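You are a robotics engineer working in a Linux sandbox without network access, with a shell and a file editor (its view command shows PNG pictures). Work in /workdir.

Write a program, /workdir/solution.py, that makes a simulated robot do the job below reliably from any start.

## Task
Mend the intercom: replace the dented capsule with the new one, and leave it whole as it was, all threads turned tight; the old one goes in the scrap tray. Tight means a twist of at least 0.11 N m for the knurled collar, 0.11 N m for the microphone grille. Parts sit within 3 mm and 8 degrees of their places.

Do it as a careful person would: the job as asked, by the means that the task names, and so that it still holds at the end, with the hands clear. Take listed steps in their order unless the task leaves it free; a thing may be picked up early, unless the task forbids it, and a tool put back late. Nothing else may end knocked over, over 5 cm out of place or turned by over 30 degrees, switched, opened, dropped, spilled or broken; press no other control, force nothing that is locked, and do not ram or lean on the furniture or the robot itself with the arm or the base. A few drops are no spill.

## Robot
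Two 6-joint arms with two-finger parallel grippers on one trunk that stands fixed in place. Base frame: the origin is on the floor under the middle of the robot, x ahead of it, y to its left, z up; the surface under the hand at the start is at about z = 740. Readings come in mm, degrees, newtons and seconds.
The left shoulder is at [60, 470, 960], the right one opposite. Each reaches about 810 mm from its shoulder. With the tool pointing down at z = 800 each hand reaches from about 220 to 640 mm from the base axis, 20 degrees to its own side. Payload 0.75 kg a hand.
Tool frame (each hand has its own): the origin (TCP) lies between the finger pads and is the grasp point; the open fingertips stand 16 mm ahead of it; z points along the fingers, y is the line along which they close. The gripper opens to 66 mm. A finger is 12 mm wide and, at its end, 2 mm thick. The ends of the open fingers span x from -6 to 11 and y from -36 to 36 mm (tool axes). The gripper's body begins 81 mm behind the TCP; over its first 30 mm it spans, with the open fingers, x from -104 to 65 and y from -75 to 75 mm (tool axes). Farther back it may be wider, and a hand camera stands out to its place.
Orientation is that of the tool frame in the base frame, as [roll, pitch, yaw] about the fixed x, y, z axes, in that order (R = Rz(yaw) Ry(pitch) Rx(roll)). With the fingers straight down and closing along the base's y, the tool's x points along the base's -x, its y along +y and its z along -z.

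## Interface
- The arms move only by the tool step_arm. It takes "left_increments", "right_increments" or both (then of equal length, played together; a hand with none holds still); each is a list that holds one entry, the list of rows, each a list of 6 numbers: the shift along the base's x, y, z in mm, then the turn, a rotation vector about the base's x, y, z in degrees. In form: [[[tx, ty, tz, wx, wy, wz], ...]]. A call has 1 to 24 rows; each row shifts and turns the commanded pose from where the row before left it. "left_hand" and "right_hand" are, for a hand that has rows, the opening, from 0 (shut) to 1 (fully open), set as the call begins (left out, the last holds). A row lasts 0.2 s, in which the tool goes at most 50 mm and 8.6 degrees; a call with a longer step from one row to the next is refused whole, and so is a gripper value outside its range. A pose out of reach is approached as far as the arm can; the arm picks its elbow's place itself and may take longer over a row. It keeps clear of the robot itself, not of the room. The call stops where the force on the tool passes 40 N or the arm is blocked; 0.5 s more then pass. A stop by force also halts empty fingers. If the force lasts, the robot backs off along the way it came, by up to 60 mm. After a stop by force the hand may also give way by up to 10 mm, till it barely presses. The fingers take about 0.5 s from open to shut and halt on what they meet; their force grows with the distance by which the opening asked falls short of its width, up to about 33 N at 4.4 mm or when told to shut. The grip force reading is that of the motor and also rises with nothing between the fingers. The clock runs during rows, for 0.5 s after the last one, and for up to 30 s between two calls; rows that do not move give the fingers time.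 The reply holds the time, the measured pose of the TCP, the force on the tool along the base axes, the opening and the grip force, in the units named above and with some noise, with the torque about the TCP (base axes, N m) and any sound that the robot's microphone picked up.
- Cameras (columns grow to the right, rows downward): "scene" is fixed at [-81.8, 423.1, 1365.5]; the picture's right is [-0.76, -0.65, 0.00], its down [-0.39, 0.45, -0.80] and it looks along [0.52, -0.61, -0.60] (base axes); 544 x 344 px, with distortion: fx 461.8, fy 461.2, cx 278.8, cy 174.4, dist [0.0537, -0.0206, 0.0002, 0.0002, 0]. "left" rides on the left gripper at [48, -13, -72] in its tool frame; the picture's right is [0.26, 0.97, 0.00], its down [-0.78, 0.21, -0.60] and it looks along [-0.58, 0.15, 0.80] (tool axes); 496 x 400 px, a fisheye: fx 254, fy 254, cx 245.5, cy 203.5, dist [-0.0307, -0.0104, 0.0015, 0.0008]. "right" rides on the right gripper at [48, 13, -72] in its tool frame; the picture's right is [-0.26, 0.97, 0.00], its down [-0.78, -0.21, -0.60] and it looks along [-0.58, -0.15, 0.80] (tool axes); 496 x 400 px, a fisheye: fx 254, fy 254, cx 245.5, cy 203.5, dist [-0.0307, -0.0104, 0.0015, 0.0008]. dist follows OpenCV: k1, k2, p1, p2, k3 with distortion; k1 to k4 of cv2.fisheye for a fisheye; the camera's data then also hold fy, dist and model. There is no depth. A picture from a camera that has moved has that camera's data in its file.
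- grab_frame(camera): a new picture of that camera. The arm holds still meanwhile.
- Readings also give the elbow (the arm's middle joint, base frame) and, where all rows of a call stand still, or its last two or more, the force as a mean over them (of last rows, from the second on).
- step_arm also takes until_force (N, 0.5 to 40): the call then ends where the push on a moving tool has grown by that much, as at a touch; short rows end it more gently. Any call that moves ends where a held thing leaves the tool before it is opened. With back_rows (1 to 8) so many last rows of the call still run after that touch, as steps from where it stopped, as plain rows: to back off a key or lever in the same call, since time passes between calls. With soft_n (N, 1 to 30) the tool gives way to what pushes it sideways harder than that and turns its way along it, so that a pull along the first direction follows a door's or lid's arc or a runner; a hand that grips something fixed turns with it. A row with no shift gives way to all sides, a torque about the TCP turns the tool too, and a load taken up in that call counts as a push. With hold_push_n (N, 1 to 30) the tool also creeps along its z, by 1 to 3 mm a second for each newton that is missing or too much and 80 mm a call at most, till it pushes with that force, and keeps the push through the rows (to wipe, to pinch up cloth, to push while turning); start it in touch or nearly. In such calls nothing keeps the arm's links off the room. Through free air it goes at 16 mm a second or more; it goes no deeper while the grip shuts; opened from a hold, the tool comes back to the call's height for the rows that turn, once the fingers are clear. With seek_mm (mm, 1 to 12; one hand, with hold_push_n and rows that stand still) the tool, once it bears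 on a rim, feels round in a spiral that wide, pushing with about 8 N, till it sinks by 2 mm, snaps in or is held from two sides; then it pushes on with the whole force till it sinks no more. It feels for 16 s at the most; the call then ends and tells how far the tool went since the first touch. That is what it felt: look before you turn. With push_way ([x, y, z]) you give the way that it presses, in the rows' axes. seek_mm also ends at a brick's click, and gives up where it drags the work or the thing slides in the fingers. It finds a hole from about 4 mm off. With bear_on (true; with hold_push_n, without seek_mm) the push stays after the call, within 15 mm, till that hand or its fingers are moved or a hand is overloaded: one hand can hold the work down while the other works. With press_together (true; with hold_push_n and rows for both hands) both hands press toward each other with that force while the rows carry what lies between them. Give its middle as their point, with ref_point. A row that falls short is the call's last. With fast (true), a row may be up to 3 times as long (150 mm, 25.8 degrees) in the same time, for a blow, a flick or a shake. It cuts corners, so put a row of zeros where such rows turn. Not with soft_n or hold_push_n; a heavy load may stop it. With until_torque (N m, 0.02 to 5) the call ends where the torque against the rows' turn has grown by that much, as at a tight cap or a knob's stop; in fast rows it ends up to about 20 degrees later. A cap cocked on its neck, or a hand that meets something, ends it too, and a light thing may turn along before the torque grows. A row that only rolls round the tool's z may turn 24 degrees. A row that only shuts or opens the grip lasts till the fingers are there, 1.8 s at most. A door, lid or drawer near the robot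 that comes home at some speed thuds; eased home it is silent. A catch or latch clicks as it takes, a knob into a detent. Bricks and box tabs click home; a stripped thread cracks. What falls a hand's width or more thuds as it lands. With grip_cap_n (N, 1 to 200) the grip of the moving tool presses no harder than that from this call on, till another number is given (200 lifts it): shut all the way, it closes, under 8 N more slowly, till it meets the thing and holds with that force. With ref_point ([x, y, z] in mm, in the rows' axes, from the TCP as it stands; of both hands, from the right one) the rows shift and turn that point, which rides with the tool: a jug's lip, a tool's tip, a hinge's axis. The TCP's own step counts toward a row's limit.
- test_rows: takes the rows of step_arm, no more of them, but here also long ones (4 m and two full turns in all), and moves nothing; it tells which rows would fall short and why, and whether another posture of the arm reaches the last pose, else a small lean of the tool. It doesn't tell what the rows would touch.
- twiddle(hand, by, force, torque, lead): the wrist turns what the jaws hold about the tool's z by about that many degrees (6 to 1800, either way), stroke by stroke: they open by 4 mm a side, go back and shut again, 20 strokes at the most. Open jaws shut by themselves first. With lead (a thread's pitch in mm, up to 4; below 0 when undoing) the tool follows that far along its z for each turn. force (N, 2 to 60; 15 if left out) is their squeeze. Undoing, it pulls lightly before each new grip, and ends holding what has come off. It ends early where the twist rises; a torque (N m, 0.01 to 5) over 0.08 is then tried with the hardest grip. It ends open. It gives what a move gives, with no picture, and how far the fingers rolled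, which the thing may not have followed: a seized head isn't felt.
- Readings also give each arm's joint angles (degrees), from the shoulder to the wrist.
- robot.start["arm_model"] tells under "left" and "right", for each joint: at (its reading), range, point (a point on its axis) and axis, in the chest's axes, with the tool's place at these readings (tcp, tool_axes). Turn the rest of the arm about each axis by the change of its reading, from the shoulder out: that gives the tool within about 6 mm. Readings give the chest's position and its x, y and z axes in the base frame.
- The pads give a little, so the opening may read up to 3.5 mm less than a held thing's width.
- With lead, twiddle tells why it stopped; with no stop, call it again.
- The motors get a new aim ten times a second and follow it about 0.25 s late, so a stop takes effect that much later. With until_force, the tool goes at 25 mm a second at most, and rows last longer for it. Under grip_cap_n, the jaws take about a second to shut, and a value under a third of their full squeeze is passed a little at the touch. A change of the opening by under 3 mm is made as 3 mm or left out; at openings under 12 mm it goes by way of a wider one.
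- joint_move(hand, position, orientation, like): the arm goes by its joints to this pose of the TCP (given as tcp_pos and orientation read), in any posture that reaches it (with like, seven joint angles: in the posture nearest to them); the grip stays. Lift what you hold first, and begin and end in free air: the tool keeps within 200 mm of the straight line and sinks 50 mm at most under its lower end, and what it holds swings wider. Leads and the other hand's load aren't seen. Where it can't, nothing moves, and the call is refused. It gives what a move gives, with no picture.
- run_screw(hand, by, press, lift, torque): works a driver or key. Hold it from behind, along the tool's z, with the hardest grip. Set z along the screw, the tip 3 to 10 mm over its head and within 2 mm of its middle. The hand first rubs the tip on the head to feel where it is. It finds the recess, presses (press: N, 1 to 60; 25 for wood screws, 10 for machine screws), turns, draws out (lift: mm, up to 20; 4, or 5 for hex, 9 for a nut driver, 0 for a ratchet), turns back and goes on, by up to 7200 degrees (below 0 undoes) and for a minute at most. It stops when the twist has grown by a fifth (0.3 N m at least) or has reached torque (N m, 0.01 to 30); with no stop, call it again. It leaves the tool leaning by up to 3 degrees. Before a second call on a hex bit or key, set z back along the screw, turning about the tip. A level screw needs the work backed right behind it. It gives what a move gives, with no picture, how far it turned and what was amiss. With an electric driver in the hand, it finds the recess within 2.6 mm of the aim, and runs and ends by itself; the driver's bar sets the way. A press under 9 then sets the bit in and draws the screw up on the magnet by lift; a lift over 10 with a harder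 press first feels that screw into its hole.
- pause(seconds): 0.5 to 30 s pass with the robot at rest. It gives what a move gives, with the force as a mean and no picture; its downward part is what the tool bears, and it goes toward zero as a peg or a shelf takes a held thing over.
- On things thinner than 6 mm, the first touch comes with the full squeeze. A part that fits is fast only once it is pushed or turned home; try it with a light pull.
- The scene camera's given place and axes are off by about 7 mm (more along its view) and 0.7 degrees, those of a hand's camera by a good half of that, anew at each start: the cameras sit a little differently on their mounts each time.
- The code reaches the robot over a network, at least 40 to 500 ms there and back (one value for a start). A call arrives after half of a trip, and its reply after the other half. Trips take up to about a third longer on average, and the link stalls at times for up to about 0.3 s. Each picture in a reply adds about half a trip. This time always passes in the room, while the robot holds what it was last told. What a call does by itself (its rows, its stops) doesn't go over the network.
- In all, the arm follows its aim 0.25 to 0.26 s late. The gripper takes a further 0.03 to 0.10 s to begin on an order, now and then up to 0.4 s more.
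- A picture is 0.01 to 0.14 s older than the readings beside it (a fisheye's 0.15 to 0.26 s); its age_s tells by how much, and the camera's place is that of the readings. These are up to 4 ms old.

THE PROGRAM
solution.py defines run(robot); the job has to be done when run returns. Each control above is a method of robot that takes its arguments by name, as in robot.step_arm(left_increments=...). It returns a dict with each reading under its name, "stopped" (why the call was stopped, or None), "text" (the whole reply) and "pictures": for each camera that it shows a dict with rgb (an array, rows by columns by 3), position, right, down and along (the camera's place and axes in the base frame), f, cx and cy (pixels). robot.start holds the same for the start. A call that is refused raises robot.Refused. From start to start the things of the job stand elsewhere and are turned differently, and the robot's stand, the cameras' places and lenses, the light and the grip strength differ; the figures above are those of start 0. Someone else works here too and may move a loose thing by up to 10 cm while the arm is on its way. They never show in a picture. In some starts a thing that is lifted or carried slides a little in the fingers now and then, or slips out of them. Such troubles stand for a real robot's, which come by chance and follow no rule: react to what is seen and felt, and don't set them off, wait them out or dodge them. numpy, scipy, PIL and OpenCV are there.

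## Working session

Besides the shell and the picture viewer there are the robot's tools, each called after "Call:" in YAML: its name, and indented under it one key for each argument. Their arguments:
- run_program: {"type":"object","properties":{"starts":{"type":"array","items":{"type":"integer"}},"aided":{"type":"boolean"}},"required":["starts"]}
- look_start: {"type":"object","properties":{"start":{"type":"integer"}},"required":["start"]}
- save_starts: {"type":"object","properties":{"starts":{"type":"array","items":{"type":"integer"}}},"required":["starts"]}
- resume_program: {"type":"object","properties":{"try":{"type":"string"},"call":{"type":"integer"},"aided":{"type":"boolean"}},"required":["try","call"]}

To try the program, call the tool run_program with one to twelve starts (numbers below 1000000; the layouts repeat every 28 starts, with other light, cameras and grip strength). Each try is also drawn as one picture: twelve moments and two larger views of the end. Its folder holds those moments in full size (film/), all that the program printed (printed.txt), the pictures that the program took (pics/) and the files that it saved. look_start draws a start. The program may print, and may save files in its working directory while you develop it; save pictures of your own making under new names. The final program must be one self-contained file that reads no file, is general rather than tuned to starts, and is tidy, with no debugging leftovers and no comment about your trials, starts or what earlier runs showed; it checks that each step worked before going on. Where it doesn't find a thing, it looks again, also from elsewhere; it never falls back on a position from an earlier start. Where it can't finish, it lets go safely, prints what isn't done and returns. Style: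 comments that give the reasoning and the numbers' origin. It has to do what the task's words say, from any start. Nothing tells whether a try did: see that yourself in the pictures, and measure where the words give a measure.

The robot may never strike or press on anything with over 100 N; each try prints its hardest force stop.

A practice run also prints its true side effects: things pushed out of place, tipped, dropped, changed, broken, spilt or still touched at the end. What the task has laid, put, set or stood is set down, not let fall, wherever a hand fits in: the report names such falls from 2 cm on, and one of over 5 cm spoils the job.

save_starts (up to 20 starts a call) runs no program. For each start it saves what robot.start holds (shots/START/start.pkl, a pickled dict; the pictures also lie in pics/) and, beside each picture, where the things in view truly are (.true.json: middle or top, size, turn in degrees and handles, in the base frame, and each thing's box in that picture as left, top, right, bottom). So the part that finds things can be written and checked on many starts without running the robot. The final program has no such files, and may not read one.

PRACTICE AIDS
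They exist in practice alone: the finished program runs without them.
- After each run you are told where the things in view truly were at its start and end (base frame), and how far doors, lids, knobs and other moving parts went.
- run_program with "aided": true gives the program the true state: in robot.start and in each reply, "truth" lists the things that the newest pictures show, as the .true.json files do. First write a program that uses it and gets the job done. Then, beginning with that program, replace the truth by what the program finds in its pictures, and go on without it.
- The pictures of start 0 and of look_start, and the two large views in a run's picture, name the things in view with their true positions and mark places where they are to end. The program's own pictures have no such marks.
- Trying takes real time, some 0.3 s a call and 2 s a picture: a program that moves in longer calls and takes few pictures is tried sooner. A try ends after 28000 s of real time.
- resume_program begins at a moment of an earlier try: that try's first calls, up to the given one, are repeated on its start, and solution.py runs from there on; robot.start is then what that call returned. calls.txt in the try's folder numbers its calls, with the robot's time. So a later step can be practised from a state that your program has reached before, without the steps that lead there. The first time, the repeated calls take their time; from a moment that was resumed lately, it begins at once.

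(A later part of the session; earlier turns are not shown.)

```bash
cd /workdir; ls; ls dev tools; wc -l dev/*.py
```

```text
dev
dev_old1
dev_old2
dev_old3
dev_old4
dev_old5
dev_old6
dev_old7
dev_old8
pics
runs
shots
solution.py
st.pkl
start0
tools
dev:
b1.py
b10.py
b11.py
b2.py
b3.py
b4.py
b5.py
b6.py
b7.py
b8.py
b9.py
dbg.py
e1.py
e2.py
e3.py
e4.py
e5.py
e6.py
e7.py
e8.py
e9.py
go.py
go1.py
lib0.py
lib1.py
p00_head.py
p10_view.py
p15_mount.py
p20_shape.py
p25_parts.py
p30_arm.py
p40_scene.py
p50_hand.py
p60_job.py
x1.py
x10.py
x11.py
x12.py
x13.py
x14.py
x15.py
x2.py
x3.py
x4.py
x5.py
x6.py
x7.py
x8.py
x9.py
xlib.py

tools:
an1.py
an2.py
an3.py
an4.py
an5.py
an6.py
an7.py
an8.py
cam.py
cr.py
cr2.py
dr.py
ed.py
ev.py
fing.pkl
fing.py
fing2.py
fing3.py
hid.py
kin.py
lg.sh
lib.py
mk.py
mont.py
mv.py
pr.sh
prof.py
sink.py
sit.py
sm.py
t1.py
t10.py
t11.py
t12.py
t13.py
t14.py
t15.py
t16.py
t17.py
t18.py
t2.py
t3.py
t4.py
t5.py
t6.py
t7.py
t8.py
t9.py
tidy.py
    10 dev/b1.py
    11 dev/b10.py
    17 dev/b11.py
    12 dev/b2.py
    18 dev/b3.py
    18 dev/b4.py
    14 dev/b5.py
    15 dev/b6.py
    15 dev/b7.py
    33 dev/b8.py
     9 dev/b9.py
   107 dev/dbg.py
    24 dev/e1.py
    15 dev/e2.py
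    11 dev/e3.py
    25 dev/e4.py
    19 dev/e5.py
    26 dev/e6.py
    22 dev/e7.py
    18 dev/e8.py
    25 dev/e9.py
     1 dev/go.py
     1 dev/go1.py
    56 dev/lib0.py
    36 dev/lib1.py
    74 dev/p00_head.py
   132 dev/p10_view.py
    87 dev/p15_mount.py
   245 dev/p20_shape.py
    49 dev/p25_parts.py
   325 dev/p30_arm.py
    94 dev/p40_scene.py
   437 dev/p50_hand.py
   545 dev/p60_job.py
    24 dev/x1.py
    20 dev/x10.py
    15 dev/x11.py
    13 dev/x12.py
    10 dev/x13.py
    24 dev/x14.py
    12 dev/x15.py
    18 dev/x2.py
    23 dev/x3.py
    21 dev/x4.py
    19 dev/x5.py
    24 dev/x6.py
    18 dev/x7.py
    17 dev/x8.py
    10 dev/x9.py
    84 dev/xlib.py
  2898 total
```

```bash
cd /workdir; cat dev/p00_head.py dev/p30_arm.py
```

```text
"""Mends the intercom: takes its microphone apart, swaps the dented capsule for the new one and builds it up again.

The arm's readings are off by millimetres and degrees, so the hand's camera guides every move: each part
is a turned body whose outline is fitted to the picture, and that same picture shows the fingers and
what they hold. Each step checks its result, and is tried again from whatever state a mishap has left.
Lengths are in mm, angles in degrees, forces in N.
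"""
from contextlib import suppress
from copy import copy
from functools import partial

import numpy as np
import cv2
from scipy import ndimage
from scipy.spatial.transform import Rotation

X, Y, UP = np.eye(3)
DOWN = np.diag([-1., 1., -1.])      # tool axes with the fingers straight down


def turn(vector):
    """Rotation matrix of a rotation vector in degrees."""
    return Rotation.from_rotvec(np.asarray(vector, float), degrees=True).as_matrix()


def turn_of(matrix):
    """Rotation vector, in degrees, of a rotation matrix."""
    return Rotation.from_matrix(matrix).as_rotvec(degrees=True)


def squared(axes):
    """The rotation nearest to some rounded axes."""
    return Rotation.from_matrix(axes).as_matrix()


def wrap(degrees):
    return (degrees + 180) % 360 - 180


def heading(v):
    """The bearing of a vector seen from above, in degrees."""
    return float(np.degrees(np.arctan2(v[1], v[0])))


def flat(v):
    return np.asarray(v, float) * [1, 1, 0]


def norm(v):
    return float(np.linalg.norm(v))


def unit(v):
    v = np.asarray(v, float)
    return v / (np.linalg.norm(v, axis=-1, keepdims=True) + 1e-12)


def swing(a, b):
    """The smallest rotation that takes direction a to direction b."""
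    a, b = unit(a), unit(b)
    axis = np.cross(a, b)
    return turn(unit(axis) * np.degrees(np.arctan2(norm(axis), a @ b)))


def angle(a, b):
    return float(np.degrees(np.arccos(np.clip(unit(a) @ unit(b), -1, 1))))


def across(axis):
    """Two unit vectors that are square to the axis and to each other."""
    u = unit(np.cross(axis, [0, 1, 0] if abs(axis[1]) < 0.8 else [1, 0, 0]))
    return u, np.cross(axis, u)


# ---------------------------------------------------------------- the arms

JOINTS = [0, 1, 3, 4, 5, 6]     # the third of the seven readings is no joint
ROLL = 160.                     # the last joint's range, less a margin of 15 degrees
TOOL = 200.                     # from the wrist to the TCP
REACH = 585.                    # from the shoulder to the wrist; at 606 mm the elbow is straight and has no control
# N m for each degree that a joint trails its aim, found by pressing on the table.
STIFF = np.array([0.75, 4.6, 4.0, 0.18, 0.65, 0.18])
SAG = np.array([0.4, 1.5, 1.2, 1., 1., 0.5])    # by so many degrees each joint's sag changes with posture and load


class Trouble(Exception):
    """A step did not work; the text tells what is amiss."""


class Lost(Trouble):
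    """A thing is not where it should be."""

    def __init__(self, shape):
        super().__init__(f'the {getattr(shape, "name", "microphone")} is not where it was')


def row_between(start, goal):
    """The row of step_arm that leads from one pose to another."""
    return np.r_[goal[0] - start[0], turn_of(goal[1] @ start[1].T)]


class Arm:
    """One arm. Poses are (position, axes) as read, with the axes corrected by `lean`.

    Each joint trails its aim by a sag, plus or minus a slack that depends on the way it last
    went. Both are measured here and added to the aim, so that short moves run straight.
    """

    def __init__(self, robot, hand):
        self.robot, self.hand, self.model = robot, hand, robot.start['arm_model'][hand]
        self.mount, self.tilt = Mount(hand), np.zeros(3)
        self.side = self.mount.side     # the left arm is a mirror image, so its last joint counts the other way
        self.shoulder = np.array(self.model['point'][1]) + robot.start['chest position']
        self.slack = np.array([0.1, 0.6, 0.35, 0.1, 0.2, 0.15])     # degrees, till measure_slack has run
        self.sag, self.way = np.zeros(6), np.zeros(6)
        self.usual = self.sag, self.slack
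        self.aim, self.heard = None, ''
        self.read(robot.start)

    def read(self, reply):
        self.reply = reply
        self.heard += ' '.join(line for line in reply.get('text', '').splitlines() if line.startswith('heard'))
        value = {key[len(self.hand) + 1:]: reply[key] for key in reply if key.startswith(self.hand + '_')}
        self.p = np.array(value['tcp_pos'], float)
        self.R_read = Rotation.from_euler('xyz', value['orientation'], degrees=True).as_matrix()
        self.q = self.joints_for(self.p, self.R_read, np.array(value['joint angles'], float)[JOINTS])
        self.width = float(value['gripper_width'])
        self.force = np.array(value.get('mean force', value['ft_force']), float)
        self.torque = np.array(value['torque'], float)

    def bearing(self, p):
        return heading(p - self.shoulder)

    def lean(self, p):
        """How the tool truly leans from its reading. That stems from the joints, so it swings with the arm."""
        return turn(turn(UP * self.bearing(p)) @ self.tilt)

    @property
    def R(self):
        return self.lean(self.p) @ self.R_read

    def chain(self, q):
        """The tool's position and axes at these joint angles, and the joints' points and axes."""
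        R, t = np.eye(3), np.array(self.robot.start['chest position'], float)
        points, axes = [], []
        for j, reading in zip(JOINTS, q):
            point, axis = np.array(self.model['point'][j]), unit(self.model['axis'][j])
            points.append(R @ point + t)
            axes.append(R @ axis)
            step = turn(axis * (reading - self.model['at'][j]))
            R, t = R @ step, t + R @ (point - step @ point)
        tool = squared(np.transpose(self.model['tool_axes']))
        return R @ self.model['tcp'] + t, R @ tool, np.array(points), np.array(axes)

    def joints_for(self, p, R, q):
        """The joint angles nearest to q that give this pose as read (Newton's method)."""
        for _ in range(25):
            at, axes_now, points, axes = self.chain(q)
            miss = np.r_[p - at, turn_of(R @ axes_now.T)]
            if np.abs(miss).max() < 1e-3:
                break
            jacobian = np.c_[np.radians(np.cross(axes, at - points)), axes].T
            step = np.linalg.solve(jacobian.T @ jacobian + 1e-4 * np.eye(6), jacobian.T @ miss)
            q = q + step * min(1, 25 / np.abs(step).max())
        return q

    def sync(self):
        """A joint move sets the commanded pose outright, so that it is known from then on."""
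        for _ in range(3):
            p, R = self.chain(self.q + self.sag)[:2]
            p, orientation = p.round(1), Rotation.from_matrix(R).as_euler('xyz', degrees=True).round(1)
            self.read(self.robot.joint_move(hand=self.hand, position=p.tolist(), orientation=orientation.tolist(),
                                            like=np.insert(self.q, 2, 0).tolist()))
            self.aim, self.way = (p, Rotation.from_euler('xyz', orientation, degrees=True).as_matrix()), np.zeros(6)
            if not self.reply['stopped']:
                return

    def wake(self):
        self.mount.calibrate(self.robot.start['pictures'][self.hand])
        self.sync()
        self.grip(OPEN)

    def rest(self):
        """Goes from free air to a place in front of its shoulder, out of the other arm's way."""
        self.go(flat(self.p) + UP * max(self.p[2], self.shoulder[2]))
        self.go(self.shoulder * [1, 0.9, 1] + [200, 0, 110], DOWN)

    def send(self, goals, **options):
        """Leads the commanded pose through these poses, a row for each; tells if it was stopped.

        The robot takes rows to 0.1 mm and 0.01 degrees, so each makes up for the rounding of the last.
        """
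        rows, aims = [], [self.aim]
        for goal in goals:
            row = row_between(aims[-1], goal)
            limit = 23 if norm(row[:3]) < 0.5 and norm(np.cross(row[3:], goal[1][:, 2])) < 0.05 else 8.4
            for parts in range(int(max(norm(row[:3]) / 48, norm(row[3:]) / limit)) + 1, 0, -1):
                row = row_between(aims[-1], goal) / parts
                shift, spin = row[:3].round(1), row[3:].round(2)
                rows.append([*shift.tolist(), *spin.tolist()])
                aims.append((aims[-1][0] + shift, turn(spin) @ aims[-1][1]))
        for first in range(0, len(rows), 24):
            some = rows[first:first + 24]
            self.read(self.robot.step_arm(**{self.hand + '_increments': [some]}, **options))
            self.aim = aims[first + len(some)]
            if self.reply['stopped'] or 'out of reach' in self.reply['text']:
                self.sync()
                return True
        return False

    def path(self, p, R, pace, spin=8., ease=True):
        """Joint angles along the straight way to a pose, at most pace mm and spin degrees a row.

        The last joint turns on its own, the way round that keeps it in its range.
        """
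        goal = self.lean(p).T @ R
        shift, tip = p - self.p, turn_of(swing(self.R_read[:, 2], goal[:, 2]))

        def along(shares):
            path = [self.q]
            for s in shares:
                path.append(self.joints_for(self.p + s * shift, turn(s * tip) @ self.R_read, path[-1]))

        end = along([0.25, 0.5, 0.75, 1])[-1, 5] + self.side * turn_of(self.R_read.T @ turn(-tip) @ goal)[2]
        end = np.clip(wrap(end), -ROLL - 8, ROLL + 8)
        count = max(norm(shift) / pace, (norm(tip) + abs(end - self.q[5])) / spin, 0.1)
        count = int(np.ceil(count * (1.3 if ease else 1)))
        shares = np.arange(1, count + 1) / count
        if ease:
            # Slowing down at the end lets the joints catch up, so that the miss shows the sag.
            shares = shares + 0.9 * shares ** 2 * (1 - shares)
        path = along(shares)
        path[1:, 5] = self.q[5] + shares * (end - self.q[5])
        return path

    def drawn_in(self, p, R):
        """The place nearest to p, and at its height, at which the elbow stays bent."""
        out = p - TOOL * R[:, 2] - self.shoulder
        return p - unit(flat(out)) * max(norm(flat(out)) - np.sqrt((REACH + 10) ** 2 - out[2] ** 2), 0)

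    def reaches(self, p, R):
        """Whether this pose leaves the joints room for their slack, and keeps the arm off the robot."""
        path = self.path(p, R, 250, 45, ease=False)
        q = path[-1]
        # The wrist keeps 25 degrees from being straight, where its joints would spin.
        if not (25 < q[4] < 118 and abs(q[3]) < 110 and abs(q[5]) < ROLL + 7 and q[1] < self.model['range'][1][1] - 4):
            return False
        poses = [self.aim] + [self.chain(q)[:2] for q in path[1:]]
        rows = [row_between(*pair).tolist() for pair in zip(poses, poses[1:])]
        # The answer lists the rows that would fall short, then gives the reason in brackets.
        return f' {len(rows)} (' not in self.robot.test_rows(**{self.hand + '_increments': [rows]})['text']

    def follow(self, path, learn=1., relax=True, **options):
        """Runs the joints along a path; a row of its own first takes up the slack.

        learn is the share of the miss that is put down to sag. relax ends with the aim in the
        middle of the slack, since a joint that is left at its edge creeps on.
        """
        aims, turned = [], path[0]
        for q in path[1:]:
            back = (np.abs(q - turned) > 0.03) & (np.sign(q - turned) != self.way)
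            self.way = np.where(back, np.sign(q - turned), self.way)
            if back.any() and not aims:
                aims.append(turned + self.sag + self.slack * self.way)
            turned = np.where(np.sign(q - turned) == self.way, q, turned)
            aims.append(turned + self.sag + self.slack * self.way)
        way = self.way
        if relax:
            aims += [aims[-1], turned + self.sag]
            self.way = np.zeros(6)
        stopped = self.send([self.chain(q)[:2] for q in aims], **options)
        if not stopped:
            miss = learn * np.abs(way) * (turned - self.q)
            # After a long way the sag is new; after a short one, only the lead for that direction was off.
            change = np.maximum(miss * way / 2, -self.slack) * (np.abs(path[-1] - path[0]).max() < 4)
            sag, slack = self.usual
            # The bounds keep a miss that stems from touching something from being learnt.
            self.sag = np.clip(self.sag + miss - change * way, sag - SAG, sag + SAG)
            self.slack = np.clip(self.slack + change, 0.5 * slack - 0.05, 1.5 * slack + 0.1).clip(0)
        return stopped

    def go(self, p, R=None, pace=35., spin=7.5, **options):
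        if self.follow(self.path(np.asarray(p, float), self.R if R is None else R, pace, spin), **options):
            raise Trouble('the arm was stopped on its way')

    def settle(self, p, R, within=0.5, tip=0 * UP):
        """Goes to a pose in free air, so that a point (tool axes) is right within so many mm, or twice that in z.

        Each joint that moves stops about 0.15 degrees off, by chance. So the last of the miss is
        trimmed away with one joint for each direction, and only with those that are still off.
        """
        force = self.force

        def met():      # in free air, friction changes the force reading by up to 10 N in z, and 25 N sideways
            return norm((self.force - force) * [0.6, 0.6, 1]) > 18

        for _ in range(3):
            if met() or norm(p - self.p) < 2 and norm(turn_of(R @ self.R.T) * [1, 1, 0.3]) < 0.7:
                break
            self.go(p, R, pace=6, learn=0.6)
        for attempt in range(14):
            at = self.p + self.R @ tip
            _, _, points, axes = self.chain(self.q)
            moves = np.radians(np.cross(axes, at - points))
            # Waist, shoulder and wrist; where the wrist swings the same way as the waist, the forearm's roll instead.
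            trim = max([0, 1, 4], [0, 1, 3], key=lambda joints: abs(np.linalg.det(moves[joints])))
            moves = moves[trim]
            step = np.linalg.solve(moves.T, p + R @ tip - at)
            off = np.abs(step) * np.linalg.norm(moves, axis=1) > within * (0.8 + 0.04 * attempt) * np.array([1, 2, 1])
            if not off.any():
                break
            step[off] = np.linalg.lstsq((moves[off] * [1, 1, 1 if off[1] else 0]).T, p + R @ tip - at, rcond=None)[0]
            if met() or norm(p + R @ tip - at) > 10 or self.follow(
                    [self.q, self.q + np.eye(6)[trim].T @ np.clip(step * off, -1, 1)], learn=0.5):
                raise Trouble('the arm does not get to its place')

    def measure_slack(self):
        """Swings all joints by 2.5 degrees to and fro, well beyond their slack."""
        start, misses = self.q, []
        signs = np.array([1, -1, -1, 1, 1, 1])
        for way in (signs, -signs) * 3:
            goal = start + 1.25 * way
            self.follow(np.linspace(self.q, goal, 7), learn=0.)
            misses.append(goal - self.q)
        to, fro = np.mean(misses[0::2], 0), np.mean(misses[1::2], 0)
        self.slack = np.clip(self.slack + signs * (to - fro) / 2, 0.02, 2)
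        self.sag = self.sag + (to + fro) / 2
        self.usual = self.sag, self.slack

    def feel(self, goal, R, step=1.5):
        """Goes toward the goal step by step till it meets something, and tells if it did.

        Friction makes the robot's own force stop fire in free air, so a touch is told instead by
        the tool falling behind by 2.2 mm, or the force rising by 3.5 N over what it was on the way.
        """
        way, q, lags, forces = unit(goal - self.p), self.q, [], []
        for p in np.linspace(self.p, goal, int(norm(goal - self.p) / step) + 2)[1:]:
            q, before = self.joints_for(p, self.lean(p).T @ R, q), q
            stopped = self.follow(np.linspace(before, q, 3), learn=0., relax=False)
            lags.append((p - self.p) @ way)
            forces.append(-self.force @ way)
            if stopped or lags[-1] > 2.2 + np.clip(np.median(lags[:-2] or [0.5]), -1, 1.5) or (
                    len(forces) > 3 and forces[-1] > np.median(forces[1:-1]) + 3.5):
                return True
        return False

    def push(self, force, start=None):
        """Pushes straight up (N; down if below 0) from the pose as read at the start; tells if stopped.

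        A lower aim alone would push aside as well, since the joints differ in stiffness. The
        height and the roll are taken as they are now, so that the force lasts where the work yields.
        """
        p, R = start or (self.p, self.R_read)
        q = np.r_[self.joints_for(flat(p) + UP * self.p[2], R, self.q)[:5], self.q[5]]
        at, _, points, axes = self.chain(q)
        lead = np.cross(axes, at - points)[:, 2] * force / 1000 / STIFF
        self.way = np.zeros(6)
        return self.send([self.chain(q + self.sag + lead + self.slack * np.clip(lead / 0.1, -1, 1))[:2]] * 3)

    def relax(self):
        self.push(0)

    def roll(self, degrees):
        """Turns the last joint alone, which keeps the tool's place and any push."""
        p, R = self.aim
        return self.send([(p, R @ turn(UP * a)) for a in np.linspace(0, degrees, int(abs(degrees) / 20) + 2)[1:]])

    def stir(self, radius):
        """Leads the aim twice round a level circle, rolling to and fro so that friction can't hold it."""
        p, R = self.aim
        return self.send([(p + radius * min(1, i / 4, (24 - i) / 2) * turn(30 * i * UP) @ X,
                           R @ turn(-15 * np.sin(np.pi * i / 6) * UP)) for i in range(1, 25)])

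    def rock(self, vector, pivot):
        """Turns the aim by a rotation vector about a point."""
        (p, R), count = self.aim, int(norm(vector) / 2) + 1
        steps = [turn(vector * (i + 1) / count) for i in range(count)]
        return self.send([(pivot + step @ (p - pivot), step @ R) for step in steps])

    def grip(self, width, force=200.):
        """Opens to this width, or shuts (0) with at most this force."""
        self.send([self.aim], **{self.hand + '_hand': min(width / OPEN, 1.)}, grip_cap_n=force)

    def look(self):
        """A picture from the hand. It is up to 0.26 s old, but each call ends with half a second of rest."""
        picture = self.robot.grab_frame(camera=self.hand)['pictures'][self.hand]
        view, (mount_R, mount_t) = self.mount.view(picture, self.width), self.mount.nominal
        R = squared(np.transpose([picture['right'], picture['down'], picture['along']])) @ mount_R.T
        view.read = R, picture['position'] - R @ mount_t
        return self.placed(view)

    def placed(self, view):
        """Puts the camera where the reading that came with its picture, and the lean, have it."""
        view.tool = R, p = self.lean(view.read[1]) @ view.read[0], view.read[1]
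        view.R, view.t = R @ self.mount.R, R @ self.mount.t + p
        return view
```

```bash
cd /workdir; cat dev/p60_job.py
```

```text
# ---------------------------------------------------------------- the job

TABLE = 740.        # the table's height as the task gives it; the microphone's foot then tells it better
WORK = 562.         # the farthest from the shoulder at which an upright tool can rise over the microphone
FAR = 700.          # the farthest at which a hand that leans by 30 degrees sets a thing in the tray
NECK = 50.          # the height at which the stand itself is taken
TRIES = 8           # of each step
CREEP = 4.5         # the pads creep down under a push; on the collar, 7 mm would bring them onto the stand
TIGHT = 0.21        # N m over the running twist: 0.11 is asked, and the wrist's friction varies by 0.06


class Job(Hand):
    """The steps of the repair."""

    def __init__(self, robot):
        super().__init__(robot)
        # Besides a step that fails and a call that is refused, an odd picture may break the geometry down.
        self.mishaps = Trouble, robot.Refused, ValueError, LookupError
        self.views = self.home = None       # the survey's pictures; the microphone's own place and turn
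        self.tight = {COLLAR, GRILLE}
        self.turned = dict.fromkeys(self.tight, 720.)       # degrees by which each is screwed on: two turns when tight

    def survey(self):
        """Finds the microphone, measures the arm against it, and maps the table."""
        arm = self.arm
        self.idle.sync()
        self.idle.rest()
        arm.wake()
        views, found, stack = [], [], BARE + [(GRILLE, GRILLE.seat)]
        # From 270 mm up, the first three pictures cover the table; the others are for a second try.
        for count, place in enumerate(((370, -400), (370, -170), (310, 10), (430, -250), (280, -250), (250, 0))):
            arm.go([*place, TABLE + 270], DOWN)
            views.append(arm.look())
            found += [body for body in find_mic(views[-1], stack, TABLE) if body.match > 0.7]
            if found and count >= 2:
                break
        else:
            raise Trouble('the microphone is nowhere to be seen')
        self.foot = max(found, key=lambda body: body.match).foot
        self.measure_arm()
        self.map_table(views)
        self.home = self.foot, self.button()

    def measure_arm(self):
        """Measures slack and lean. The microphone stands upright, so what lean it seems to have is the tool's."""
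        arm = self.arm
        self.look_down(self.foot, 200)
        arm.measure_slack()
        for height, radius in ((200, 35), (160, 8), (150, 3)):
            view = self.look_down(self.foot, height)
            seen = self.see(view, self.mic(), radius, 3.)
            fix, p = swing(seen.axis, UP), view.tool[1]
            arm.tilt = turn(UP * arm.bearing(p)).T @ turn_of(fix @ arm.lean(p))
            self.foot = p + fix @ (seen.foot - p)

    def map_table(self, views):
        """Places the survey pictures anew, now that the lean is known, and finds the flat things."""
        arm, errors, weights = self.arm, [], []
        views = [arm.placed(view) for view in views]
        # The bearing at which they show the microphone tells how far the tool is turned about the vertical.
        for view in views:
            seen, p = search(view, self.mic(), 25, tilt=1), view.tool[1]
            if seen.match > 0.6:
                shown = view.on_plane(view.project(seen.foot), self.foot)
                errors.append(wrap(heading(self.foot - p) - heading(shown - p)))
                weights.append(norm(flat(self.foot - p)) ** 2)
        arm.tilt = turn_of(turn(UP * np.dot(errors, weights) / (sum(weights) + 60 ** 2)) @ turn(arm.tilt))
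        self.views = [arm.placed(view) for view in views]
        self.table = Table(self.views, self.foot)
        self.tray = find_slab(self.views, 'red', (120, 90), self.table.z + 12)[1:]

    def button(self):
        """The bearing of the stand's button, which tells how the stand is turned."""
        for yaw in (0, 120, -120):
            view = self.look_down(self.foot, 160, yaw)
            bearing = button_bearing(view, self.see_mic(view, 15).foot)
            if bearing is not None:
                return bearing
        raise Trouble('the button of the microphone is not to be seen')

    def find_new(self):
        """The new capsule is on its green board or beside it. It gets righted before anything is opened."""
        if NEW not in self.loose and not self.held:
            self.locate(NEW, find_slab(self.views, 'green', (80, 80), self.table.z + 8)[1])
        self.stand_up(NEW)

    # ------------------------------------------------------------ at the microphone

    def close_on_mic(self, height, x, R, backs):
        return self.close_in(self.mic(), height, x, R, lambda view, _, radius: self.see_mic(view, radius), backs)

    def drag(self, goal, degrees=0.):
        """Slides and turns the closed microphone, held by its neck: that is too low to tip it, and loosens nothing."""
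        arm = self.arm
        far = max(self.foot, goal, key=lambda p: norm(p - arm.shoulder))
        poses = [(lean, pose(arm.bearing(far), -lean)) for lean in range(0, 41, 5)]
        _, R = self.choose([(lean, (far + NECK * UP - PAD * R[:, 2], R)) for lean, R in poses], OPEN, STAND)
        arm.grip(OPEN)
        self.close_on_mic(NECK + 0., 3, R, (110, 70, 35, 0))
        self.touched = True
        arm.grip(0, 6)
        arm.grip(0)
        arm.go(arm.p + flat(goal - self.foot), turn(UP * np.clip(degrees, -90, 90)) @ arm.R, pace=3, spin=4, learn=0.)
        self.foot = flat(goal) + UP * self.foot[2]
        arm.relax()
        arm.grip(OPEN)
        arm.go(arm.p - 100 * arm.R[:, 2], pace=8)
        self.see_mic(self.look_down(self.foot, 170), 20)

    def draw_near(self):
        """Brings a microphone that stands too far out within reach; it is put back in the end."""
        for _ in range(3):
            out = flat(self.foot - self.arm.shoulder)
            if norm(out) < WORK:
                return
            self.drag(self.foot - unit(out) * (norm(out) - WORK + 12))
        raise Trouble('the microphone stays out of reach')

    def put_back(self):
        for _ in range(4):
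            turned = wrap(self.home[1] - self.button())
            if norm(flat(self.home[0] - self.foot)) < 15 and abs(turned) < 12:
                return
            self.drag(self.home[0], turned)
        raise Trouble('the microphone does not stay where it stood')

    def grasp(self, part, roll=0., near=False, up=0.):
        """Takes hold of a part on the stand, up mm over its seat, with the last joint at this angle."""
        arm = self.arm
        arm.grip(part.opening)
        if near:
            arm.roll(roll - arm.q[5])
        mic = self.close_on_mic(part.seat + up + part.grip, part.x, pose(arm.bearing(self.foot) - roll),
                                (0,) if near else (max(50, part.height - part.grip + 30), 12, 0))
        stack = [(OLD, 0), (RING, RING.seat - OLD.seat)] if part is OLD else part
        self.touched = True
        self.shut(part, Body(stack, mic.at(part.seat + up)))

    def lift_off(self):
        """Lifts the held part clear if it is free.

        Friction in the joints hides the microphone's weight, so the picture has to tell whether
        the hand has risen from the stand or taken it along.
        """
        arm, start, foot, on = self.arm, self.arm.p, self.foot, self.on
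        arm.go(start + 11 * UP, pace=2, learn=0.)
        for degrees in (-12, 12):       # a twist frees what only binds by friction
            arm.rock(degrees * UP, arm.aim[0] + arm.aim[1] @ self.held.foot)
        self.check_grip()
        self.on = [part for part in on if part not in dict(self.held.stack)]
        view = arm.look()
        others = [self.held.moved(*view.tool)]
        seen = max((search(view, self.mic().moved(np.eye(3), share * (arm.p - start)), 3, tilt=2, others=others)
                    for share in (0, 0.5, 1)), key=lambda body: body.support)
        self.note = arm.p[2] - start[2], seen.foot[2] - foot[2], seen.support
        if (arm.p - start)[2] - (seen.foot - foot)[2] < 3.5:
            self.on = on
            arm.go(start, pace=2, learn=0.)
            return False
        arm.go(flat(start) + UP * (foot[2] + self.mic().height + 12 + self.held.foot[2]), pace=5)
        view = arm.look()
        self.check_held(view)
        self.see_mic(view, 4)
        return True

    def loosen(self):
        """Undoes a tight thread. The stand alone holds only about 0.2 N m on the mat; pressing on it adds to that."""
        arm = self.arm
        start = arm.p, arm.R_read
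        for load in (10, 18, 26):
            arm.push(-load, start)
            arm.roll(-60)
            if self.twist(4) > -0.14 or arm.p[2] < start[0][2] - CREEP:
                break
        arm.push(0, start)

    def unscrew(self, part):
        """Turns it off in strokes, and tries a lift after each once the thread should be at its end."""
        arm = self.arm
        for stroke in range(8):
            self.grasp(part, ROLL, stroke > 0)
            if part in self.tight:
                self.loosen()
                self.tight.remove(part)
            arm.roll(-ROLL - arm.q[5])
            self.turned[part] = max(self.turned[part] - 2 * ROLL, 0)
            if not self.turned[part] and self.lift_off():
                return
            self.let_go(0)
        self.tight.add(part)        # the stand has turned along
        raise Trouble(f'the {part.name} does not come off')

    def pull(self):
        """Works the old capsule loose by rocking it under a pull. A pull alone would lift the whole microphone."""
        arm = self.arm
        self.grasp(OLD)
        start = arm.p, arm.R_read
        for force, size in ((4, 2), (4, 3), (7, 3), (7, 4), (7, 5)):
            arm.push(force, start)
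            axis, pivot, now = arm.R[:, 0], arm.aim[0] - 26 * UP, 0
            for goal in (size, -size) * 3:
                if 'pop' not in arm.heard:
                    arm.rock(axis * (goal - now), pivot)
                    now = goal
            arm.rock(axis * -now, pivot)
            if 'pop' in arm.heard:
                break
        if not self.lift_off():
            raise Trouble('the dented capsule does not come out')

    def take_off(self, part):
        """The ring comes off on the old capsule, where it keeps its shape and is easy to take again."""
        if part in self.on:
            if part is OLD:
                self.pull()
            elif part is FILTER:
                self.grasp(part)
                if not self.lift_off():
                    raise Trouble('the pop filter does not come off')
            else:
                self.unscrew(part)
        if self.held:
            self.set_down()

    def lower_on(self, part, aside):
        """Centres the held part over the stand by sight, but for `aside`, and lowers it; tells if it got home."""
        arm, top = self.arm, self.mic().height

        def over(height):
            return self.foot + aside + UP * height - R @ self.held.foot

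        for gap in (25, 10, 3, 3):
            R = pose(arm.bearing(self.foot), -self.held_lean())
            if gap > 20:
                self.travel(over(top + gap), R)
            else:
                arm.settle(over(top + gap), R, 1.2 if gap > 5 else 0.5, self.held.foot)
            view = arm.look()
            self.check_held(view)
            if not self.held_well(15):
                raise Trouble(f'the {part.name} has shifted in the fingers')
            self.see_mic(view, 22 if gap > 20 else 3)
        self.touched = True
        # The tool strays by 2 mm or more on a long way down, so it is centred again just over the close fit.
        if part.entry < top - 2 and self.work_down(over(part.entry + 3), R):
            arm.settle(over(part.entry + 3), R, 0.5, self.held.foot)
        # Heights at a touch are good to about 1 mm.
        return self.work_down(over(part.seat + part.thread + 1.8), R, 4.3 if part.shut else 8)

    def work_down(self, p, R, beyond=0.):
        """Lowers the held part to a place, and on till it touches, by so many mm at most; tells if it got there.

        Where it catches on a rim, it is stirred under a light push, each time in a wider circle.
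        """
        arm = self.arm
        for radius in (0.5, 2.5, 4, None):
            touched = arm.feel(p - UP * beyond, R, 2.)
            self.note = 'short', arm.p[2] - p[2] + 1.8
            if touched and radius and arm.p[2] > p[2]:
                arm.push(-5, (p, arm.lean(p).T @ R))
                arm.stir(radius)
                self.note = 'stirred', arm.p[2] - p[2] + 1.8
            self.check_grip()
            if not touched or arm.p[2] < p[2]:
                return True
        return False

    def press_home(self):
        """Presses harder step by step till the capsule snaps in. The robot itself stops at 40 N."""
        arm = self.arm
        # Pads that hold its 26 mm flange, not its 20 mm body, would meet the socket before it is home.
        if self.held and (arm.width > 22.5 or self.tries):
            self.let_go(0)
        if not self.held:
            self.grasp(NEW, up=2)
        start = arm.p, arm.R_read
        for force in range(10, 43, 4):
            if arm.push(-force, start) or 'snap' in arm.heard:
                break
        arm.relax()
        # Without the sound, a light pull has to tell.
        if 'snap' not in arm.heard and self.lift_off():
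            raise Trouble('the new capsule does not snap in')

    def put_on(self, part):
        """Sets a part on the stand and looks whether it sits in its place."""
        arm = self.arm
        if part not in self.on:
            if part is RING and self.holding is not RING and RING not in self.loose:
                self.stand_up(OLD)
                self.pick(RING, OLD)
            else:
                self.fetch(part)
            # Where sight is off by a little, it is so each time: later tries aim 1 mm to each side.
            for aside in (0 * X, 0 * X, X, Y, -X, -Y):
                if self.lower_on(part, aside):
                    break
                arm.go(flat(arm.p) + UP * (self.foot[2] + self.mic().height + 12 + self.held.foot[2]), pace=5, learn=0.)
            else:
                raise Trouble(f'the {part.name} does not go on')
            self.on.append(part)
        if part is NEW:
            self.press_home()
        for _ in range(3):
            if self.held:
                self.let_go()
            up = self.seat_gap(part)
            if part is RING or up < part.thread + 3:       # the collar takes the ring along to its seat
                return
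            self.grasp(part, up=up)
            arm.feel(arm.p - UP * (up + 3), arm.R)
        raise Trouble(f'the {part.name} does not sit in its place')

    def seat_gap(self, part):
        view = self.look_down(self.foot, self.mic().height + 30)
        self.see_mic(view, 6)
        up = self.sitting(view, part)
        if up is None:
            self.on.remove(part)
            self.loose[part] = self.on_table(Body(part, self.foot))
            raise Lost(part)
        return up

    def twist(self, count):
        """The torque against tightening, as a mean: one reading has a noise of 0.025 N m."""
        readings = [self.arm.torque[2]]
        for _ in range(count - 1):
            self.arm.send([self.arm.aim])
            readings.append(self.arm.torque[2])
        return float(np.mean(readings))

    def tighten(self, part):
        """Screws it down in steps, reading the twist after each.

        Once it is seated, the twist rises over 20 to 40 degrees, and then the thread is at its end.
        """
        arm, running, firm = self.arm, [], 0
        for stroke in range(8):
            self.grasp(part, -ROLL, stroke > 0)
            step, lowest = 15., arm.p[2] - CREEP
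            arm.push(-14)       # keeps the stand from turning along below 0.4 N m
            while arm.q[5] < ROLL and arm.p[2] > lowest:
                arm.roll(step)
                self.turned[part] += step
                self.check_grip()
                base = np.clip(np.median(running or [0.05]), 0, 0.08)
                twist = self.twist(1)
                if twist > base + 0.08:
                    twist = self.twist(6)
                else:
                    running.append(twist)
                # If the stand slides after all, the twist stays level; 0.16 N m is then enough.
                firm = firm + step if twist > base + 0.16 else 0
                if twist > base + TIGHT or firm > 35:
                    self.tight.add(part)
                    self.let_go()
                    return
                step = float(np.clip((base + TIGHT - twist) / 0.012, 4, 15))
            self.let_go(0)
        raise Trouble(f'the {part.name} does not get tight')

    def screw_on(self, part):
        """A thread that gets tight in under half of its two turns has gone on cocked."""
        if part not in self.on:
            self.turned[part] = 0.
            self.tight.discard(part)
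        self.put_on(part)
        if part not in self.tight:
            self.tighten(part)
        if self.turned[part] < 360:
            self.take_off(part)
            raise Trouble(f'the {part.name} went on cocked')
        self.seat_gap(part)

    # ------------------------------------------------------------ the scrap tray

    def reaching(self, arm, spot, most):
        """Ways to set the held part on a spot, as (cost, pose), with the hand leaning out by so much at most."""
        turns = [(off, lean) for off in (-60, -30, -15, 0, 15, 30, 60) for lean in range(0, most + 1, 10)]
        return [(lean + abs(off) / 5, (self.resting_at(spot, R), R))
                for off, lean in turns for R in [pose(arm.bearing(spot) + off, -lean)]]

    def over_tray(self):
        """A pose that sets the held capsule on the tray's floor, which is 4 mm thick."""
        middle, yaw = self.tray
        options = [(cost + 1.5 * norm([x, y]), way) for x in (-20, 0, 20) for y in (-10, 0, 10)
                   for cost, way in self.reaching(self.arm, middle + turn(UP * yaw) @ [x, y, -8], 40)]
        return self.choose(options, OLD.opening)

    def pass_on(self):
        """Sets the old capsule down where the other hand has room for it, and goes on with that one."""
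        arm, options = self.arm, []
        if self.held or norm(flat(self.loose[OLD].middle - self.idle.shoulder)) > WORK:
            if not self.held:
                self.stand_up(OLD)
                self.pick(OLD, wanted=-15)      # then it is upright enough with the hand leaning by 0 to 30 degrees
            spots = self.spots(30, FAR - 20)
            for spot in spots[np.argsort(np.linalg.norm(spots - self.idle.shoulder, axis=1))][:150:3]:
                taking = min(cost + self.crowding(*way, OLD.opening, arm=self.idle)
                             for cost, way in self.reaching(self.idle, spot, 30))
                options += [(cost + taking + 3 * angle(way[1] @ self.held.axis, UP), way)
                            for cost, way in self.reaching(arm, spot, 30)]
            self.lower_at(*self.choose(options, OLD.opening), 14)
            self.loose[OLD] = self.on_table(self.let_go())
        self.clear()
        arm.rest()
        self.arm, self.idle = self.idle, arm
        self.arm.wake()
        self.measure_arm()
        self.review(OLD)

    def see_tray(self, view):
        share, *tray = find_slab([view], 'red', (120, 90), self.table.z + 12)
        self.note = 'tray', share, tray[0] - self.tray[0]
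        if share > 0.4:     # it scores about 0.9 in plain view, the button or a drawing under 0.2
            self.tray = tray
        return share > 0.4

    def in_tray(self, point):
        return bool((np.abs((point - self.tray[0]) @ turn(UP * self.tray[1]))[:2] < (55, 40)).all())

    def scrap(self):
        if norm(flat(self.tray[0] - self.arm.shoulder)) > max(FAR, norm(flat(self.tray[0] - self.idle.shoulder))):
            self.pass_on()
        if not any(self.see_tray(self.look_down(self.tray[0] + [x, y, 0], 220))
                   for x, y in ((0, 0), (0, -120), (0, 120), (-120, 0))):
            raise Trouble('the scrap tray is nowhere to be seen')
        if not self.held:
            if self.in_tray(self.loose[OLD].middle):
                return
            self.pick(OLD)
        # A leaning tool is read differently, so the tray is measured once more from that pose.
        p, R = self.over_tray()
        self.travel(p - 70 * R[:, 2] + 30 * UP, R)
        if not self.see_tray(self.arm.look()):
            raise Trouble('the scrap tray is not where it was')
        self.lower_at(*self.over_tray(), 16)
        self.loose[OLD] = self.let_go(60)
        found = find(self.arm.look(), OLD, self.table.z + 4, self.in_tray)
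        self.note = 'scrapped', *[x for b in found[:1] for x in (b.middle, b.match)]
        if not found or found[0].match < MATCH:
            raise Trouble('the dented capsule is not to be seen in the tray')

    # ------------------------------------------------------------ the whole

    def steps(self):
        return ([('survey the table', self.survey), ('find the new capsule', self.find_new),
                 ('bring the microphone within reach', self.draw_near)]
                + [(f'take off the {part.name}', partial(self.take_off, part))
                   for part in (GRILLE, FILTER, COLLAR, OLD)]
                + [(f'put on the {part.name}', partial(self.screw_on if part.thread else self.put_on, part))
                   for part in (NEW, RING, COLLAR, FILTER, GRILLE)]
                + [('leave the microphone in its place', self.put_back), ('scrap the dented capsule', self.scrap)])

    def clear(self):
        """Lets go of what is fast on the stand, and lifts the hand over everything."""
        arm = self.arm
        arm.sag, arm.slack = arm.usual
        arm.relax()
        if self.holding in self.on:
            self.let_go(0)
        if self.held:
            self.rise(6, learn=0.)
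            with suppress(Lost):
                self.check_held(arm.look())
        if not self.held and arm.width < 35:
            arm.grip(45)
        self.rise(6, learn=0.)

    def next_parts(self):
        """The parts that fit on the stand as it is now; one that has slipped may have fallen there."""
        return [part for layer in STACKING[len(self.on):][:1] for part in layer]

    def find_again(self):
        """Finds the microphone; if someone else has moved it, its new place is the one to leave it in."""
        stacks = [self.mic().stack] + [self.mic().stack + [(part, part.seat)] for part in self.next_parts()]
        for offset in ((0, 0), (0, -110), (0, 110), (-110, 0), (110, 0)):
            view = self.look_down(self.foot + [*offset, 0], 210)
            found = [body for stack in stacks for body in find_mic(view, stack, self.table.z) if body.match > 0.6]
            if found:
                foot, self.foot = self.foot, max(found, key=lambda body: body.match).foot
                if norm(self.foot - foot) > 20 and not self.touched:
                    self.home = self.foot, self.button()
                return
        raise Trouble('the microphone is nowhere to be seen')

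    def book_if_on(self, view, part):
        """Books a loose part as being on the stand, if the picture shows it there."""
        before, self.on = self.on, self.on + [shape for shape, _ in self.loose[part].stack]
        with suppress(Lost):
            self.see_mic(view, 15)
            if self.sitting(view, part) is not None:
                del self.loose[part]
                return True
        self.on = before
        return False

    def take_stock(self):
        """After a mishap, looks where everything is."""
        self.clear()
        self.arm.sync()
        self.find_again()
        if self.held:
            return
        view = self.look_down(self.foot, 140, 60 * (self.tries % 3 - 1))
        if not any(self.book_if_on(view, part) for part in self.next_parts() if part in self.loose):
            self.see_mic(view, 15)
        for part in list(self.loose):
            self.review(part)

    def attempt(self, step):
        """Each step starts from whatever state it finds, so it can be tried again after a mishap."""
        for self.tries in range(TRIES):
            try:
                if self.tries and self.table:
                    self.take_stock()
                return step()
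            except self.mishaps as trouble:
                if self.tries == TRIES - 1:
                    raise
                print(f'Trying again, since {trouble}.')

    def withdraw(self):
        """Sets down what is still held, and leaves the hand over everything."""
        self.clear()
        if self.held:
            self.set_down()
            self.clear()


def run(robot):
    job = Job(robot)
    steps = job.steps()
    try:
        while steps:
            job.attempt(steps[0][1])
            del steps[0]
        print('The intercom is mended.')
    except job.mishaps as trouble:
        print(f'Giving up, since {trouble}. Not done: {"; ".join(name for name, _ in steps)}.')
    try:
        if job.table:
            job.attempt(job.withdraw)
    except job.mishaps as trouble:
        print(f'The hand could not be withdrawn, since {trouble}.')
```

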